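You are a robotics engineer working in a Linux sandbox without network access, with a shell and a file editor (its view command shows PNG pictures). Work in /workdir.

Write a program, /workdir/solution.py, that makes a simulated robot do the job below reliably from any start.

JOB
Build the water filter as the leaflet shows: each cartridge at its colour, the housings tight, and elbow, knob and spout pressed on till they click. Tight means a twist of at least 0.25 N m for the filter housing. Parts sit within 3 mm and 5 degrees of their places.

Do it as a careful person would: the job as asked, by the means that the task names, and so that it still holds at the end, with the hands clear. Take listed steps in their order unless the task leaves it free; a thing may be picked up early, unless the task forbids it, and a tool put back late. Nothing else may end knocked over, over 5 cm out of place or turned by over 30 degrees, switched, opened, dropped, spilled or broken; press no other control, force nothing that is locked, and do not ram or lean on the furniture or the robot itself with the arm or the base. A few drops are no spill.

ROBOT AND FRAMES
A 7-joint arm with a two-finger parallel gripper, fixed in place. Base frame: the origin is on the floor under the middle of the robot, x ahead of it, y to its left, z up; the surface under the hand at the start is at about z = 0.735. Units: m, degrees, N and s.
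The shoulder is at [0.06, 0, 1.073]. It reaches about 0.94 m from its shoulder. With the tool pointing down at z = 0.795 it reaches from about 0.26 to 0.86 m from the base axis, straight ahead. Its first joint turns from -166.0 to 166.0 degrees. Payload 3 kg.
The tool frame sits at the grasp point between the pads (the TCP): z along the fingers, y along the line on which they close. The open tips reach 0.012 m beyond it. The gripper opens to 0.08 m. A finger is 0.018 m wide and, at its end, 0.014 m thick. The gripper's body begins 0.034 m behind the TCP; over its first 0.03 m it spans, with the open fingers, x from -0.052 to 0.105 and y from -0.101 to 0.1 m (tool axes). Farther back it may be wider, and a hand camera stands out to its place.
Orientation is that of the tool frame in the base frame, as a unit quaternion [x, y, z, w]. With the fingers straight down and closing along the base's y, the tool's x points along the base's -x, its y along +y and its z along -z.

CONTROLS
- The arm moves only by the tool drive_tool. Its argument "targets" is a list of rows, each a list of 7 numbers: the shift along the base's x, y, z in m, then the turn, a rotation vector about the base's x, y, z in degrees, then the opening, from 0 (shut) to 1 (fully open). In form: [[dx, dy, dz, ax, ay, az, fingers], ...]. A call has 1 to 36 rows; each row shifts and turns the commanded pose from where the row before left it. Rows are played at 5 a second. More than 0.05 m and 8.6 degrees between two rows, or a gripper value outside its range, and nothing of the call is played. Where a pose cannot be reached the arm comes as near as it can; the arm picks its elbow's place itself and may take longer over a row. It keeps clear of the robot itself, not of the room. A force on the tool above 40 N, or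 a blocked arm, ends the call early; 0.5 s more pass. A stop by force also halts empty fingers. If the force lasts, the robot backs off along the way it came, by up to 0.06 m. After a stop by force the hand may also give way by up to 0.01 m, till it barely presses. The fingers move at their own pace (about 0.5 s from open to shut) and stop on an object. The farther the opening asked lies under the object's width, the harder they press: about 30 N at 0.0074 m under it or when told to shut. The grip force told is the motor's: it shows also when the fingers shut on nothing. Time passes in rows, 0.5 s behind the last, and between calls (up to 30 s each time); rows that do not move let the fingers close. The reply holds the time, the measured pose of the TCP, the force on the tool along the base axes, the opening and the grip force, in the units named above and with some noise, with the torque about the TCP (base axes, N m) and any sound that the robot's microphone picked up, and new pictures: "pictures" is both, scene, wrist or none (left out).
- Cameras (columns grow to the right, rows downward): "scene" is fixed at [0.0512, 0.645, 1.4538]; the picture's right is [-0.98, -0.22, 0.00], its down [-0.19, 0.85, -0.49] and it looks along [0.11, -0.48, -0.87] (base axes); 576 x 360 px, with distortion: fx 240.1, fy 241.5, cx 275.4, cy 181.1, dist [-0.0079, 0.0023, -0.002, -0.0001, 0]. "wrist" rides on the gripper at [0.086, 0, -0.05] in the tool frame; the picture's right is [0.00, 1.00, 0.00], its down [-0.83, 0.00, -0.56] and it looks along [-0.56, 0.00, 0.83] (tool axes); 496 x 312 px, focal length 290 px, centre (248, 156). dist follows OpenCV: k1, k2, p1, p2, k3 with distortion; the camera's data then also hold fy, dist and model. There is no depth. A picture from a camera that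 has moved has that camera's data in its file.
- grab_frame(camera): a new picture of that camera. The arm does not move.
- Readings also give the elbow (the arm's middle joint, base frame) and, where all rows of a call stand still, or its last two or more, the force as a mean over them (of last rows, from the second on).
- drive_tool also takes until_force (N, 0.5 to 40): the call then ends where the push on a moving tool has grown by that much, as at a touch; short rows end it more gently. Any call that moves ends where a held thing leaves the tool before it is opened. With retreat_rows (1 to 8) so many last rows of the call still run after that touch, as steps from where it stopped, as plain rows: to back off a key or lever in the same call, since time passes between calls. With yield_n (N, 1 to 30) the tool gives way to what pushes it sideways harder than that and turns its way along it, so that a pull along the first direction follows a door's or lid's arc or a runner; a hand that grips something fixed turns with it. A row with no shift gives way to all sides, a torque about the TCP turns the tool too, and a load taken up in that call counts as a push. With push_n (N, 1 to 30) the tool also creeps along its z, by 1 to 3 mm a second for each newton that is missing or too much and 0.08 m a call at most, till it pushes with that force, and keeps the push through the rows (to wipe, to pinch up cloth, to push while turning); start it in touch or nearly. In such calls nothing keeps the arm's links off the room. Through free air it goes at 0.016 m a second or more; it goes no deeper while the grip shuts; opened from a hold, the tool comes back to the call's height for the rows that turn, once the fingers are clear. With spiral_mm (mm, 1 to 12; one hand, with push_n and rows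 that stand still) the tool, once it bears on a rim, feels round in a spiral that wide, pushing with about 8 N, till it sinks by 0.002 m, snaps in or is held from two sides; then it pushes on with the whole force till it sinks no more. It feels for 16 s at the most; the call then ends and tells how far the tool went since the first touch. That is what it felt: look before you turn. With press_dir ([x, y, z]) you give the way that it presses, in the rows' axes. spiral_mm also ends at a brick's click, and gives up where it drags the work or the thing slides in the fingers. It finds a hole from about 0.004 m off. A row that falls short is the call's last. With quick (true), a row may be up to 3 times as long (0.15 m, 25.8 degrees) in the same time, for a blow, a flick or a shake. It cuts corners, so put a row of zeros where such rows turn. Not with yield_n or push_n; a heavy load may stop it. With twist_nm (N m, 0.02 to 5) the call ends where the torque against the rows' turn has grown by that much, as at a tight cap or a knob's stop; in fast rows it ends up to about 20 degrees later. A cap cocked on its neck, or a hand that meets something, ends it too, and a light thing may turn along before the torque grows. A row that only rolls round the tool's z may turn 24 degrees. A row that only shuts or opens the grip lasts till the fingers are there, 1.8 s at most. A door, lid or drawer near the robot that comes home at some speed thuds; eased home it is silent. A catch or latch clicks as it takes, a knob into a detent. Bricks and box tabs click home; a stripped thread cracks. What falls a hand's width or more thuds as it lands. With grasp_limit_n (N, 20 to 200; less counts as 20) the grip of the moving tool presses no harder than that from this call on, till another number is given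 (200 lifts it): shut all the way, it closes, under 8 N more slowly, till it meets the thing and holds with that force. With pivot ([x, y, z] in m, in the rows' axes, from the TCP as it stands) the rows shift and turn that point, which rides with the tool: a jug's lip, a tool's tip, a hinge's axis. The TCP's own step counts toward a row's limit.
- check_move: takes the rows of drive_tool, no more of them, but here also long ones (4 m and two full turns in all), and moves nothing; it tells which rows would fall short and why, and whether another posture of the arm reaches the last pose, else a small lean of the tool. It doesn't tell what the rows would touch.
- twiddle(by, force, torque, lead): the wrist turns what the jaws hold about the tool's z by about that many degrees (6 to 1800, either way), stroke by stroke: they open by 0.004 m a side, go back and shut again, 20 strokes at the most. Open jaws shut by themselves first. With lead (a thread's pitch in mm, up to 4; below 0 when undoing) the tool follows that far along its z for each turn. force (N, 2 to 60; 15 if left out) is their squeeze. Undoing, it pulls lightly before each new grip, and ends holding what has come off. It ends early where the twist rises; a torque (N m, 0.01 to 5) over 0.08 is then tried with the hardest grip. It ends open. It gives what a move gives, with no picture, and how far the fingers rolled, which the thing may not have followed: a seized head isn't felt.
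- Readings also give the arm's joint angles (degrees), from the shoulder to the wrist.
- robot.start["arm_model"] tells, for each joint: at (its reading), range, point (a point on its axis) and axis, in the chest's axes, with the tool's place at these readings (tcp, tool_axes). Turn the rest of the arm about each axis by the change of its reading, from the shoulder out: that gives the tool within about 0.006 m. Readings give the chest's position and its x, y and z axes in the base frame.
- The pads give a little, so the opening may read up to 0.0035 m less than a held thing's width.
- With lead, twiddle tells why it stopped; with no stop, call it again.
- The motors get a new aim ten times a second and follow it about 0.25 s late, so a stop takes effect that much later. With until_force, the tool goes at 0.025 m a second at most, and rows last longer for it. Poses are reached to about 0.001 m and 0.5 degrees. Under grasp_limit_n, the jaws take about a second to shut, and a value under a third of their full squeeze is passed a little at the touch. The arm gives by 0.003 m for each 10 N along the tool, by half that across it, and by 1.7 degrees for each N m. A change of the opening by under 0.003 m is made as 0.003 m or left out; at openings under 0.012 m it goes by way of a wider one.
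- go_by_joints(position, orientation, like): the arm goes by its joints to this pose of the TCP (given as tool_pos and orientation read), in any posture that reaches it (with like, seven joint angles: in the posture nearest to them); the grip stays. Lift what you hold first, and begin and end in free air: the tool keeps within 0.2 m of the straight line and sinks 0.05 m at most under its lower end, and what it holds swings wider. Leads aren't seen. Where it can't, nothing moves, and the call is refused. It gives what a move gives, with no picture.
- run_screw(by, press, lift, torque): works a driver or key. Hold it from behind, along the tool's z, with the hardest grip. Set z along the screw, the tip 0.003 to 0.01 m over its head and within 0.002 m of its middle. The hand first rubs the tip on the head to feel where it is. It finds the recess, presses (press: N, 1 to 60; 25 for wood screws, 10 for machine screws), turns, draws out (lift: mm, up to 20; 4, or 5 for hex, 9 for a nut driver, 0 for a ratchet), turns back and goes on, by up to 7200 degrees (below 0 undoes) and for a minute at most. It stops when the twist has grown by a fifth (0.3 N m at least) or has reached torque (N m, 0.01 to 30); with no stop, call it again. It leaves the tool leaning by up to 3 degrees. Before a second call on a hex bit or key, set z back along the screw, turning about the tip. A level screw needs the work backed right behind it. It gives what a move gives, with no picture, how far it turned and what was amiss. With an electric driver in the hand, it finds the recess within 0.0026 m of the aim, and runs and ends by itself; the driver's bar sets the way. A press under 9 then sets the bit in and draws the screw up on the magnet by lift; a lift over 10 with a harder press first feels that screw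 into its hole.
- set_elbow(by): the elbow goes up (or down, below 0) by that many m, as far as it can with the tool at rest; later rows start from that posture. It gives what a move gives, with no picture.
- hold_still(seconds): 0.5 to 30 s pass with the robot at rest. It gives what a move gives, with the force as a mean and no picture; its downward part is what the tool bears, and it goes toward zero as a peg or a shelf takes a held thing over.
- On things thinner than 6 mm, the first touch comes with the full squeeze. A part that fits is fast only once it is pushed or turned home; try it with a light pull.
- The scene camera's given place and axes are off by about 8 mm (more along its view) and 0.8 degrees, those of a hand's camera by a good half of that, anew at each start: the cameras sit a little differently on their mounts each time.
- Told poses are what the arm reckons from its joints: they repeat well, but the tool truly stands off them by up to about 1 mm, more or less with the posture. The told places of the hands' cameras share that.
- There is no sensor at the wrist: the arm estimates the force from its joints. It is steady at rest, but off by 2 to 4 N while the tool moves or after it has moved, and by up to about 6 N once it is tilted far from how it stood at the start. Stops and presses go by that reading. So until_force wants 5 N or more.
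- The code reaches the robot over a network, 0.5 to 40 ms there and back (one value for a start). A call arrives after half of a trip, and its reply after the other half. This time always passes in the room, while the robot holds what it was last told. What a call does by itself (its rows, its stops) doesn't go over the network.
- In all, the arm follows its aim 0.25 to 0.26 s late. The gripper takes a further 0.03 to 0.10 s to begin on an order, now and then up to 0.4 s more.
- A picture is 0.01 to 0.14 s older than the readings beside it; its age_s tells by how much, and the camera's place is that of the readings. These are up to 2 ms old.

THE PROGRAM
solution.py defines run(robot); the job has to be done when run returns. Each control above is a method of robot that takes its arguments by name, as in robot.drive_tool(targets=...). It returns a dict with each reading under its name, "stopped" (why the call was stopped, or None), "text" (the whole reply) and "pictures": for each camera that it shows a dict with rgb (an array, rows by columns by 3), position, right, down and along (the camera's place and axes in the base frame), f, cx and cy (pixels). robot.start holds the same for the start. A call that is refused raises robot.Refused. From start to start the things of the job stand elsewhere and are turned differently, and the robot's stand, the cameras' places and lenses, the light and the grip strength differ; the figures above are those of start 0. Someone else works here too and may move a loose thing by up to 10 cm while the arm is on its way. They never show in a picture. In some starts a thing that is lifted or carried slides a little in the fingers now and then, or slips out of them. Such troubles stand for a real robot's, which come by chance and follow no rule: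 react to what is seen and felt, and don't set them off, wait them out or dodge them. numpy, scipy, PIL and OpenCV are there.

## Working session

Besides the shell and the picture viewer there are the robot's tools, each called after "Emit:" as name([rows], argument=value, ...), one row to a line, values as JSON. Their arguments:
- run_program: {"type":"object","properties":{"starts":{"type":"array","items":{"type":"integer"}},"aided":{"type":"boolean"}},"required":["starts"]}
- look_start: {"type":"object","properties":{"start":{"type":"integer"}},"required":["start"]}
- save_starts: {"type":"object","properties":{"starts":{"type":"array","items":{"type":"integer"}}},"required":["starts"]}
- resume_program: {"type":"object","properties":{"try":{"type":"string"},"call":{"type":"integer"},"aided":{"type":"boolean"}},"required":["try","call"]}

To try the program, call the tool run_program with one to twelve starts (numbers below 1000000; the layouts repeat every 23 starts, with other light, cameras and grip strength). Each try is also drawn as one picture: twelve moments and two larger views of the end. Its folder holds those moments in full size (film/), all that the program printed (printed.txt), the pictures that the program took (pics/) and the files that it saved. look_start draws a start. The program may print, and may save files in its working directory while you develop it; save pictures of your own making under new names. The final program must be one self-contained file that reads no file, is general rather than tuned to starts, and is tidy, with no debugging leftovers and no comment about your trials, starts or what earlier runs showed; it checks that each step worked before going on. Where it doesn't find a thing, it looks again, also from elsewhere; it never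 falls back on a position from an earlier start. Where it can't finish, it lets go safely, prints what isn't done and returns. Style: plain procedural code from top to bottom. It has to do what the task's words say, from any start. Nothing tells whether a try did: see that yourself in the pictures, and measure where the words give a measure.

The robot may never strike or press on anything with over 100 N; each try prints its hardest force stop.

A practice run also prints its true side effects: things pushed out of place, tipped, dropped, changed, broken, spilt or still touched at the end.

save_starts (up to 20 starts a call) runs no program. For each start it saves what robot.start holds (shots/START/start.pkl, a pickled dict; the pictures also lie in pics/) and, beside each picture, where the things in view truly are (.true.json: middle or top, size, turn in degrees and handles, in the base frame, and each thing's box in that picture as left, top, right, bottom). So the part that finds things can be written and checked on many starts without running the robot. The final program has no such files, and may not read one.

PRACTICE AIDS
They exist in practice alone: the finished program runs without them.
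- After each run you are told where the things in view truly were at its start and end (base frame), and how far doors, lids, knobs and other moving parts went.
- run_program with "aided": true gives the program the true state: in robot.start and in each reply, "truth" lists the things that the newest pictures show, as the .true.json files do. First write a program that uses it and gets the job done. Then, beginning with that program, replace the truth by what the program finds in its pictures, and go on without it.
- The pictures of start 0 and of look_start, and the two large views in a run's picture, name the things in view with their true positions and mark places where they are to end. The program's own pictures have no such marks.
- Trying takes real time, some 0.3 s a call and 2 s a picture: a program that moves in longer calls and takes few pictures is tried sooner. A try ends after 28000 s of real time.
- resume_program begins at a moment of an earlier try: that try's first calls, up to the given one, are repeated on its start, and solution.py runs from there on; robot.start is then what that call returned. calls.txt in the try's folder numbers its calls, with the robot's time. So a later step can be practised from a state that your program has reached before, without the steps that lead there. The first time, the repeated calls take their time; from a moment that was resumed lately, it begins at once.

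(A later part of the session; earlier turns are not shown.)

Emit:
resume_program(try="010_start3", call=133, aided=true)

```text
start 3: the program ran to its end; ended at 352 s after 117 calls; force stops 1, the hardest at 40 N; side effects: filter spout is still touched; picture: runs/014_start3/film.png
truly, at the start (base frame, m): filter base middle [0.701, -0.117, 0.783], turned -91.0 degrees; housing seal middle [0.57, 0.044, 0.762], turned -91.0 degrees; sediment cartridge middle [0.634, -0.526, 0.784], turned 36.0 degrees; housing seal middle [0.568, -0.044, 0.762], turned -91.0 degrees; carbon cartridge middle [0.544, -0.366, 0.796], turned 71.0 degrees; housing seal middle [0.566, -0.132, 0.762], turned -91.0 degrees; mineral cartridge middle [0.535, -0.417, 0.796], turned 94.0 degrees; filter housing middle [0.782, 0.199, 0.774], turned 145.0 degrees; filter housing middle [0.698, 0.153, 0.774], turned 169.0 degrees; filter housing middle [0.548, 0.18, 0.774], turned -53.0 degrees; spout middle [0.698, -0.384, 0.845], turned -131.0 degrees; tap knob middle [0.587, -0.269, 0.756], turned 5.0 degrees; inlet elbow middle [0.564, -0.219, 0.763], turned 179.0 degrees; seal rest middle [0.568, -0.044, 0.753], turned -91.0 degrees; walnut pastry board middle [0.661, -0.116, 0.741], turned -91.0 degrees
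truly, at the end (base frame, m): filter base middle [0.7, -0.118, 0.783], turned -92.0 degrees; sediment cartridge middle [0.702, -0.028, 0.848], turned -35.0 degrees; housing seal middle [0.699, -0.117, 0.784], turned -136.0 degrees; carbon cartridge middle [0.7, -0.118, 0.848], turned 1.0 degrees; housing seal middle [0.698, -0.207, 0.784], turned -135.0 degrees; mineral cartridge middle [0.697, -0.208, 0.848], turned 22.0 degrees; filter housing middle [0.782, 0.199, 0.774], turned 145.0 degrees; filter housing middle [0.698, 0.153, 0.774], turned 169.0 degrees; filter housing middle [0.702, -0.028, 0.848], turned 79.0 degrees; spout middle [0.689, -0.276, 0.937], turned -90.0 degrees; tap knob middle [0.669, -0.274, 0.791], turned 116.0 degrees; inlet elbow middle [0.564, -0.219, 0.763], turned 179.0 degrees; spout stand middle [0.725, -0.407, 0.762], turned -91.0 degrees; walnut pastry board middle [0.661, -0.116, 0.741], turned -91.0 degrees; leaflet middle [0.94, -0.11, 0.868], turned -90.0 degrees; seal rest middle [0.564, -0.044, 0.753], turned -91.0 degrees
0 [1.8, 3.1, 2.8] [-0.04, -0.07, 0.06] 
1 [1.9, 1.1, 1.5] [-0.12, -0.12, 0.08] 
2 [1.9, -0.2, -1.0] [-0.05, -0.05, 0.13] 
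3 [0.9, 4.6, 1.9] [-0.09, -0.17, 0.02] 
4 [2.2, 1.1, -0.9] [0.14, -0.12, 0.07] 
5 [0.7, 3.1, 0.5] [-0.01, 0.01, 0.06] 
6 [-0.4, -0.4, 2.6] [0.11, -0.08, -0.08] 
7 [0.3, 0.8, 2.0] [-0.05, 0.04, -0.05] 
8 [-2.8, 2.4, 0.4] [0.15, -0.31, -0.01] 
9 [-0.5, 3.0, -0.6] [-0.04, -0.19, 0.08] 
10 [-3.6, 3.1, 1.6] [-0.24, 0.0, -0.53] stopped in row 12: the torque grew by th
11 [-1.2, 2.1, -1.4] [-0.38, -0.44, -0.57] stopped in row 3: the torque grew by the
     0 filter housing [0.702, -0.028, 0.848] 79.0 0 rel tcp [ 0.0009 -0.0002 -0.1488]
knob 297.4 [0.5855, -0.2705, 0.7617] F [-1.29, 1.34, -0.01] T [-0.19, -0.12, 0.13] w 0.0264 26.6  
     1 tap knob [0.669, -0.273, 0.807] 116.0 1 rel tcp [-0.0003  0.0005 -0.0046]
63.5:1 62.6:1 61.6:1 60.5:1 59.5:0 59.3:2 59.2:4 59.1:6 59.1:6 59.0:8 58.8:10 58.7:12 58.6:14 58.4:15 49.9:1 49.8:3 49.8:5 49.7:7 49.7:9 49.6:11 49.6:12 49.5:14 49.4:16 48.3:17
 327.9 [0.6685, -0.2745, 0.7953] F [-5.8, 2.3, 16.8] T [-0.14, 0.18, -0.05] w 0.0264 27.1  {'heard': 'snap'}
     2 tap knob [0.669, -0.274, 0.791] 116.0 0 rel tcp [ 0.0005  0.0005 -0.0043]
     3 tap knob [0.669, -0.274, 0.791] 116.0 0 rel tcp [-0.0004 -0.0014 -0.1684]
{'name': 'spout', 'centre': [0.703, -0.374, 0.844], 'size': [0.025, 0.087, 0.171], 'yaw': -143.0, 'tilt': 6, 'foot_top_z': [0.754, 0.934]}
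spout 343.8 [0.7173, -0.3928, 0.9038] F [-0.74, -0.16, 1.34] T [-0.02, -0.06, -0.02] w 0.0096 26.1  
     5 spout [0.702, -0.375, 0.844] -142.0 6 rel tcp [-0.0153  0.0178 -0.0598]
     6 spout [0.702, -0.375, 0.924] -142.0 6 rel tcp [-0.0155  0.0177 -0.0596]
     8 spout [0.689, -0.276, 0.937] -90.0 6 rel tcp [-0.0234 -0.0014 -0.0598]
```

```bash
cd /workdir; ls -la; ls runs; ls shots | head -50
```

```text
total 88
drwxr-xr-x  7 agent agent 4096 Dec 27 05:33 .
drwxr-xr-x 22 root  root  4096 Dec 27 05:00 ..
-rw-r--r--  1 agent agent 2033 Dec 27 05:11 ba.py
-rw-r--r--  1 agent agent  303 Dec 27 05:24 exp_common.py
-rw-r--r--  1 agent agent 5064 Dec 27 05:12 geo.py
-rw-r--r--  1 agent agent 1177 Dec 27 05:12 geo1.py
-rw-r--r--  1 agent agent 2247 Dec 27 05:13 geo2.py
-rw-r--r--  1 agent agent  176 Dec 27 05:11 he.npy
-rw-r--r--  1 agent agent 2401 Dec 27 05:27 lib0.py
-rw-r--r--  1 agent agent  611 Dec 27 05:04 mont.py
-rw-r--r--  1 agent agent  982 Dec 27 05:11 ortho.py
drwxr-xr-x  2 agent agent 4096 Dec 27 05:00 pics
drwxr-xr-x 14 agent agent 4096 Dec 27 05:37 runs
-rw-r--r--  1 agent agent  423 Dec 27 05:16 seelog.py
drwxr-xr-x 42 agent agent 4096 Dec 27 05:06 shots
-rw-r--r--  1 agent agent  800 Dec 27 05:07 showtruth.py
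-rw-r--r--  1 agent agent 4492 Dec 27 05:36 solution.py
drwxr-xr-x  3 agent agent 4096 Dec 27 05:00 start0
drwxr-xr-x  2 agent agent 4096 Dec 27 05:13 v
002_start1
004_start3
005_start3
006_start3
007_start3
008_start3
009_start3
010_start3
011_start3
012_start3
013_start3
014_start3
0
1
10
11
12
13
14
15
16
17
18
19
2
20
21
22
23
24
25
26
27
28
29
3
30
31
32
33
34
35
36
37
38
39
4
5
6
7
8
9
```

```bash
cd /workdir; cat lib0.py exp_common.py seelog.py mont.py showtruth.py; cat geo.py; cat ba.py
```

```text
import numpy as np, cv2, time, pickle
from scipy.spatial.transform import Rotation as Rot
np.set_printoptions(precision=4,suppress=True)
def pose(r):
    return np.array(r['tool_pos'],float), Rot.from_quat(r['orientation']).as_matrix()
def Rz(d): return Rot.from_euler('z',d,degrees=True).as_matrix()
def Ry(d): return Rot.from_euler('y',d,degrees=True).as_matrix()
def Rx(d): return Rot.from_euler('x',d,degrees=True).as_matrix()
DOWN=np.diag([-1.,1,-1]); Z=np.array([0,0,1.])
class S: pass
LOG=[]
def init(robot):
    S.robot=robot; S.r=robot.start; S.g=min(1,S.r['gripper_width']/0.08)
def drive(rows,**kw):
    S.r=S.robot.drive_tool(targets=[list(map(float,r)) for r in rows],**kw); return S.r
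def show(tag=''):
    r=S.r; skip=('stopped','text','t','tool_pos','orientation','contact_force','mean force','torque','gripper_width','gripper_force','joint angles','elbow',"joints allow a turn about the tool's z of",'chest position','chest axes','truth','pictures','stops so far')
    print(tag,r['t'],r['tool_pos'],'F',r.get('mean force',r['contact_force']),'T',r['torque'],'w',r['gripper_width'],r['gripper_force'],(r['stopped'] or '')[:90],{k:v for k,v in r.items() if k not in skip and not k.startswith('stopped in')} or '')
def move(p,R=None,g=None,step=0.045,ang=8.0,fine=False,**kw):
    p0,R0=pose(S.r); R=R0 if R is None else R
    if g is not None: S.g=g
    d=np.array(p)-p0; rv=Rot.from_matrix(R@R0.T).as_rotvec(degrees=True)
    n=int(max(1,np.ceil(np.linalg.norm(d)/step),np.ceil(np.linalg.norm(rv)/ang)))
    rows=[list(d/n)+list(rv/n)+[S.g] for _ in range(n)]
    for i in range(0,len(rows),36):
        drive(rows[i:i+36],**kw)
        if S.r['stopped']: break
    if fine: move(p,R)
    return S.r
def still(n=2,g=None,**kw):
    if g is not None: S.g=g
    return drive([[0,0,0,0,0,0,S.g]]*n,**kw)
def pic(*names):
    r=still(1,pictures='both'); LOG.append(r)
    for t in r.get('truth',[]):
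        if any(n in t['name'] for n in names): print('   ',len(LOG)-1,t['name'],t['centre'],t['yaw'],t['tilt'],t['foot_top_z'])
def save(): pickle.dump(LOG,open('log.pkl','wb'))
CAMP=np.array([0.086,0,-0.05]); CAMA=np.array([-0.5628,0,0.8266])
def look(target,dist,yaw,pitch,*names):
    R=Rz(yaw)@Ry(pitch-55.75)@DOWN
    move(np.array(target)-dist*(R@CAMA)-R@CAMP,R); pic(*names)
BASE=np.array([0.69975,-0.1173,0.747]); BR=Rz(-91.23)
def onbase(x,y,z): return BASE+BR@np.array([x,y,z])
def near(name,p,tag=''):
    r=still(1,pictures='wrist'); LOG.append(r)
    for t in r['truth']:
        if name in t['name'] and np.hypot(*(np.array(t['centre'])-p)[:2])<0.045: print('   ',tag,len(LOG)-1,t['name'],t['centre'],t['yaw'],t['tilt'],'rel tcp',np.array(t['centre'])-r['tool_pos']); return t
import sys,pickle,cv2
from mont import mont
L=pickle.load(open(f'runs/{sys.argv[1]}/log.pkl','rb'))
ims=[]
for a in sys.argv[4:]:
    c='scene' if a[0]=='s' else 'wrist'; i=int(a.lstrip('s'))
    im=L[i]['pictures'][c]['rgb'][:,:,::-1].copy()
    if c=='wrist': im=cv2.rotate(im,cv2.ROTATE_180)
    cv2.putText(im,a,(2,im.shape[0]-4),0,0.5,(0,255,0)); ims.append(im)
mont(ims,int(sys.argv[2]),'v/a.png',float(sys.argv[3]))
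import sys,cv2,numpy as np
def mont(files,cols,out,scale=1):
    ims=[cv2.imread(f) if isinstance(f,str) else f for f in files]
    h=max(i.shape[0] for i in ims); w=max(i.shape[1] for i in ims)
    rows=(len(ims)+cols-1)//cols
    M=np.zeros((rows*h,cols*w,3),np.uint8)
    for k,i in enumerate(ims):
        M[k//cols*h:k//cols*h+i.shape[0],k%cols*w:k%cols*w+i.shape[1]]=i
    if scale!=1: M=cv2.resize(M,None,fx=scale,fy=scale,interpolation=cv2.INTER_CUBIC if scale>1 else cv2.INTER_AREA)
    cv2.imwrite(out,M)
if __name__=='__main__':
    mont(sys.argv[4:],int(sys.argv[1]),sys.argv[3],float(sys.argv[2]))
import json,pickle,sys,numpy as np
def truth(s):
    T={}
    L=[]
    for c in ('scene','wrist'):
        for t in json.load(open(f'shots/{s}/pics/000_{c}.true.json'))['things']:
            if not any(u['name']==t['name'] and u['centre']==t['centre'] for u in L): L.append(t)
    return L
if __name__=='__main__':
  for s in map(int,sys.argv[1:]):
    th=truth(s)
    d=pickle.load(open(f'shots/{s}/start.pkl','rb'))
    print('START',s,d['tool_pos'],d['pictures']['scene']['position'], d['pictures']['scene']['f'],d['pictures']['wrist']['f'])
    print('  '+' | '.join(f"{t['name'].replace('filter ','').replace(' cartridge','')} {t['centre'][0]:.3f},{t['centre'][1]:.3f},{t['centre'][2]:.3f} y{t['yaw']:.0f} t{t['tilt']}" for t in sorted(th,key=lambda t:t['name']) if t['name']!='housing seal'))
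# offline geometry measurement: parametric tubes fitted to edges in many views
import numpy as np,cv2,pickle
from scipy.spatial.transform import Rotation as Rot
from scipy.optimize import least_squares
from scipy.ndimage import map_coordinates
from ba import cam_of
def unit(v): return v/np.linalg.norm(v,axis=-1,keepdims=True)
def span(o,d,a,b,r):
    L=np.linalg.norm(b-a); u=(b-a)/L; oa=o-a
    ou,du=oa@u,d@u; op=oa-ou*u; dp=d-du[:,None]*u
    A=np.sum(dp*dp,1)+1e-12; B=dp@op; D=B*B-A*(op@op-r*r)
    s=np.sqrt(np.maximum(D,0)); t0=np.where(D>0,(-B-s)/A,np.inf); t1=np.where(D>0,(-B+s)/A,-np.inf)
    du=np.where(np.abs(du)<1e-9,1e-9,du); s0,s1=(2e-4-ou)/du,(L-2e-4-ou)/du
    return t0,t1,np.minimum(s0,s1),np.maximum(s0,s1)
def first_hit(tubes,boxes,o,d):
    t=np.full(len(d),np.inf)
    for a,b,r,ri,_ in tubes:
        t0,t1,s0,s1=span(o,d,a,b,r-2e-4); lo,hi=np.maximum(t0,s0),np.minimum(t1,s1)
        if ri:
            i0,i1,_,_=span(o,d,a,b,ri+2e-4); lo=np.where((i0<=lo)&(i1>lo),i1,lo)
        t=np.minimum(t,np.where(lo<hi,lo,np.inf))
    for c,h in boxes:
        dd=np.where(np.abs(d)<1e-9,1e-9,d); s0,s1=(c-h-o)/dd,(c+h-o)/dd
        lo,hi=np.minimum(s0,s1).max(1),np.maximum(s0,s1).min(1); t=np.minimum(t,np.where(lo<hi,lo,np.inf))
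    return t
def edges(tubes,o):
    X,Tn=[],[]
    for a,b,r,ri,fl in tubes:
        u=unit(b-a); w=o-a; w=w-(w@u)*u; dist=np.linalg.norm(w); e1=w/dist; e2=np.cross(u,e1)
        if 's' in fl:
            c=min(r/dist,1); s=np.linspace(0.1,0.9,40 if 'L' in fl else 3 if 'S' in fl else 10)[:,None]
            for sg in (1,-1): X.append(a+s*(b-a)+r*(c*e1+sg*np.sqrt(1-c*c)*e2)); Tn.append(np.tile(u,(len(s),1)))
        th=np.linspace(0,2*np.pi,32,endpoint=False)[:,None]
        for key,c,rr in (('a',a,r),('b',b,r),('A',a,ri),('B',b,ri)):
            if key in fl: X.append(c+rr*(np.cos(th)*e1+np.sin(th)*e2)); Tn.append(-np.sin(th)*e1+np.cos(th)*e2)
    return np.vstack(X),np.vstack(Tn)
def proj(cam,X):
    c=(X-cam[0])@cam[1]; return c[:,:2]/c[:,2:]*290.4+[247.5,155.5]
def measure(img,p,n,w,gam):
    s=np.arange(-w-1,w+1.01,0.25); q=p[:,None]+s[None,:,None]*n[:,None]
    pr=np.stack([map_coordinates(img[...,k],[q[...,1],q[...,0]],order=3,prefilter=False,mode='nearest') for k in range(3)],-1)
    g=np.linalg.norm(pr[:,4:]-pr[:,:-4],axis=2); s=s[2:-2]
    k=np.argmax((g*np.exp(-.5*(s/w)**2))[:,1:-1],1)+1; i=np.arange(len(p))
    for _ in range(4): k=np.clip(k+(g[i,k+1]>g[i,k])*1-(g[i,k-1]>g[i,k])*1,1,len(s)-2)
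    a,b,c=g[i,k-1],g[i,k],g[i,k+1]; d=s[k]+0.25*np.clip(0.5*(a-c)/(a-2*b+c-1e-9),-1,1)
    return d,b*(np.abs(d)<w)
def fit(model,par,free,pics,cams,gam=1.0,ws=(5,3,2,1.5),out=None,zoom=3,thr=0.02,fingers=255):
    par=dict(par); imgs=[(p['rgb']/255.)**gam for p in pics]
    def geom(par):
        tubes,boxes=model(par); tubes=[(np.array(a,float)/1000,np.array(b,float)/1000,r/1000,ri/1000,f) for a,b,r,ri,f in tubes]
        return tubes,[(np.array(c)/1000,np.array(h)/1000) for c,h in boxes],Rot.from_euler('zyz',[par.get('spin',0),par.get('tilt',0),par.get('yaw',0)],degrees=True).as_matrix(),np.array([par['x'],par['y'],par['z']])/1000
    for w in ws:
        tubes,boxes,R,t=geom(par); obs=[]
        for img,cam in zip(imgs,cams):
            o=(cam[0]-t)@R; X,Tn=edges(tubes,o); vis=first_hit(tubes,boxes,o,X-o)>0.998
            p=proj(cam,X@R.T+t); tt=unit(proj(cam,(X+1e-4*Tn)@R.T+t)-p); n=tt[:,::-1]*[1,-1]
            vis&=(p[:,0]>4)&(p[:,0]<491)&(p[:,1]>4)&(p[:,1]<fingers)&((X@R.T+t-cam[0])@cam[1][:,2]>0.02)
            idx=np.nonzero(vis)[0]
            if len(idx)==0: obs.append(None); continue
            d,g=measure(img,p[idx],n[idx],w,gam); ok=g>thr
            obs.append((idx[ok],p[idx][ok]+d[ok,None]*n[idx][ok],n[idx][ok],np.minimum(g[ok]/0.08,1)))
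        def res(v):
            q=dict(par,**dict(zip(free,v))); tubes,boxes,R,t=geom(q); r=[]
            for ob,cam in zip(obs,cams):
                if ob is None: continue
                X,_=edges(tubes,(cam[0]-t)@R); r.append(np.sum((proj(cam,X[ob[0]]@R.T+t)-ob[1])*ob[2],1)*ob[3])
            return np.concatenate(r+[0.02*(v-np.array([par[k] for k in free]))])
        s=least_squares(res,np.array([par[k] for k in free],float),loss='cauchy',f_scale=w/4,diff_step=None,max_nfev=15)
        par.update(zip(free,s.x))
    print(' '.join(f'{k}={par[k]:.2f}' for k in free),'| med',np.round(np.median(np.abs(s.fun)),3),len(s.fun))
    if out:
        from mont import mont
        tubes,boxes,R,t=geom(par); ims=[]
        for pic,cam in list(zip(pics,cams))[:6]:
            o=(cam[0]-t)@R; X,Tn=edges(tubes,o); p=proj(cam,X@R.T+t)[first_hit(tubes,boxes,o,X-o)>0.998]
            im=cv2.resize(pic['rgb'][:,:,::-1],None,fx=zoom,fy=zoom,interpolation=cv2.INTER_CUBIC)
            for q in (p+.5)*zoom-.5: cv2.circle(im,tuple(np.round(q*8).astype(int)),8,(0,255,0),-1,cv2.LINE_AA,3)
            lo=np.clip(((p.min(0)-8)*zoom).astype(int),0,None); hi=((p.max(0)+8)*zoom).astype(int)
            ims.append(cv2.rotate(im[lo[1]:hi[1],lo[0]:hi[0]].copy(),cv2.ROTATE_180))
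        mont(ims,3,out)
    return par
import numpy as np,cv2,pickle,sys
from scipy.spatial.transform import Rotation as Rot
from scipy.optimize import least_squares
def cam_of(pic,x):
    A=np.array([pic['right'],pic['down'],pic['along']]).T
    A=Rot.from_matrix(A).as_matrix()
    return np.array(pic['position'])+A@x[:3], A@Rot.from_rotvec(x[3:6]).as_matrix()
def matches(pics):
    sift=cv2.SIFT_create(contrastThreshold=0.02)
    F=[]
    for p in pics:
        g=cv2.cvtColor(p['rgb'],cv2.COLOR_RGB2GRAY); m=np.full(g.shape,255,np.uint8); m[255:]=0
        k,d=sift.detectAndCompute(g,m); F.append((np.array([q.pt for q in k]),d))
    out=[]
    bf=cv2.BFMatcher()
    for i in range(len(pics)):
        for j in range(i):
            if np.linalg.norm(pics[i]['position']-pics[j]['position'])<0.02: continue
            for a,b in bf.knnMatch(F[i][1],F[j][1],k=2):
                if a.distance<0.7*b.distance: out.append((i,j,*F[i][0][a.queryIdx],*F[j][0][a.trainIdx]))
    return np.array(out)
def resid(x,pics,M):
    C=[cam_of(p,x) for p in pics]; P=np.array([c[0] for c in C]); A=np.array([c[1] for c in C])
    i,j=M[:,0].astype(int),M[:,1].astype(int); f=290.4*(1+(x[6] if len(x)>6 else 0))
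    c=np.array([248,156])+OFF
    ray=lambda k,uv: np.einsum('nij,nj->ni',A[k],np.c_[(uv-c)/f,np.ones(len(uv))])
    a,b=ray(i,M[:,2:4]),ray(j,M[:,4:6]); t=P[j]-P[i]
    e=np.sum(np.cross(a,b)*t,1)
    return f*e/np.sqrt(np.sum(np.cross(b,t)**2,1)+np.sum(np.cross(a,t)**2,1))
OFF=-0.5
if __name__=='__main__':
    L=pickle.load(open(sys.argv[1],'rb')); pics=[l['pictures']['wrist'] for l in L]
    M=matches(pics); print(len(M))
    for n in (6,7):
        x=np.zeros(n); K=M[np.abs(resid(x,pics,M))<15]
        for sc in (3,1,0.4):
            s=least_squares(resid,x,args=(pics,K),loss='cauchy',f_scale=sc,x_scale=0.001); x=s.x
        r=resid(x,pics,K); J=s.jac
        print(np.round(x[:3]*1000,2),np.round(np.degrees(x[3:6]),3),x[6:],np.median(np.abs(r)),(np.abs(r)<1).sum(),np.sqrt(np.diag(np.linalg.inv(J.T@J)))*0.4*1000)
        if n==6: np.save('he.npy',x)
```

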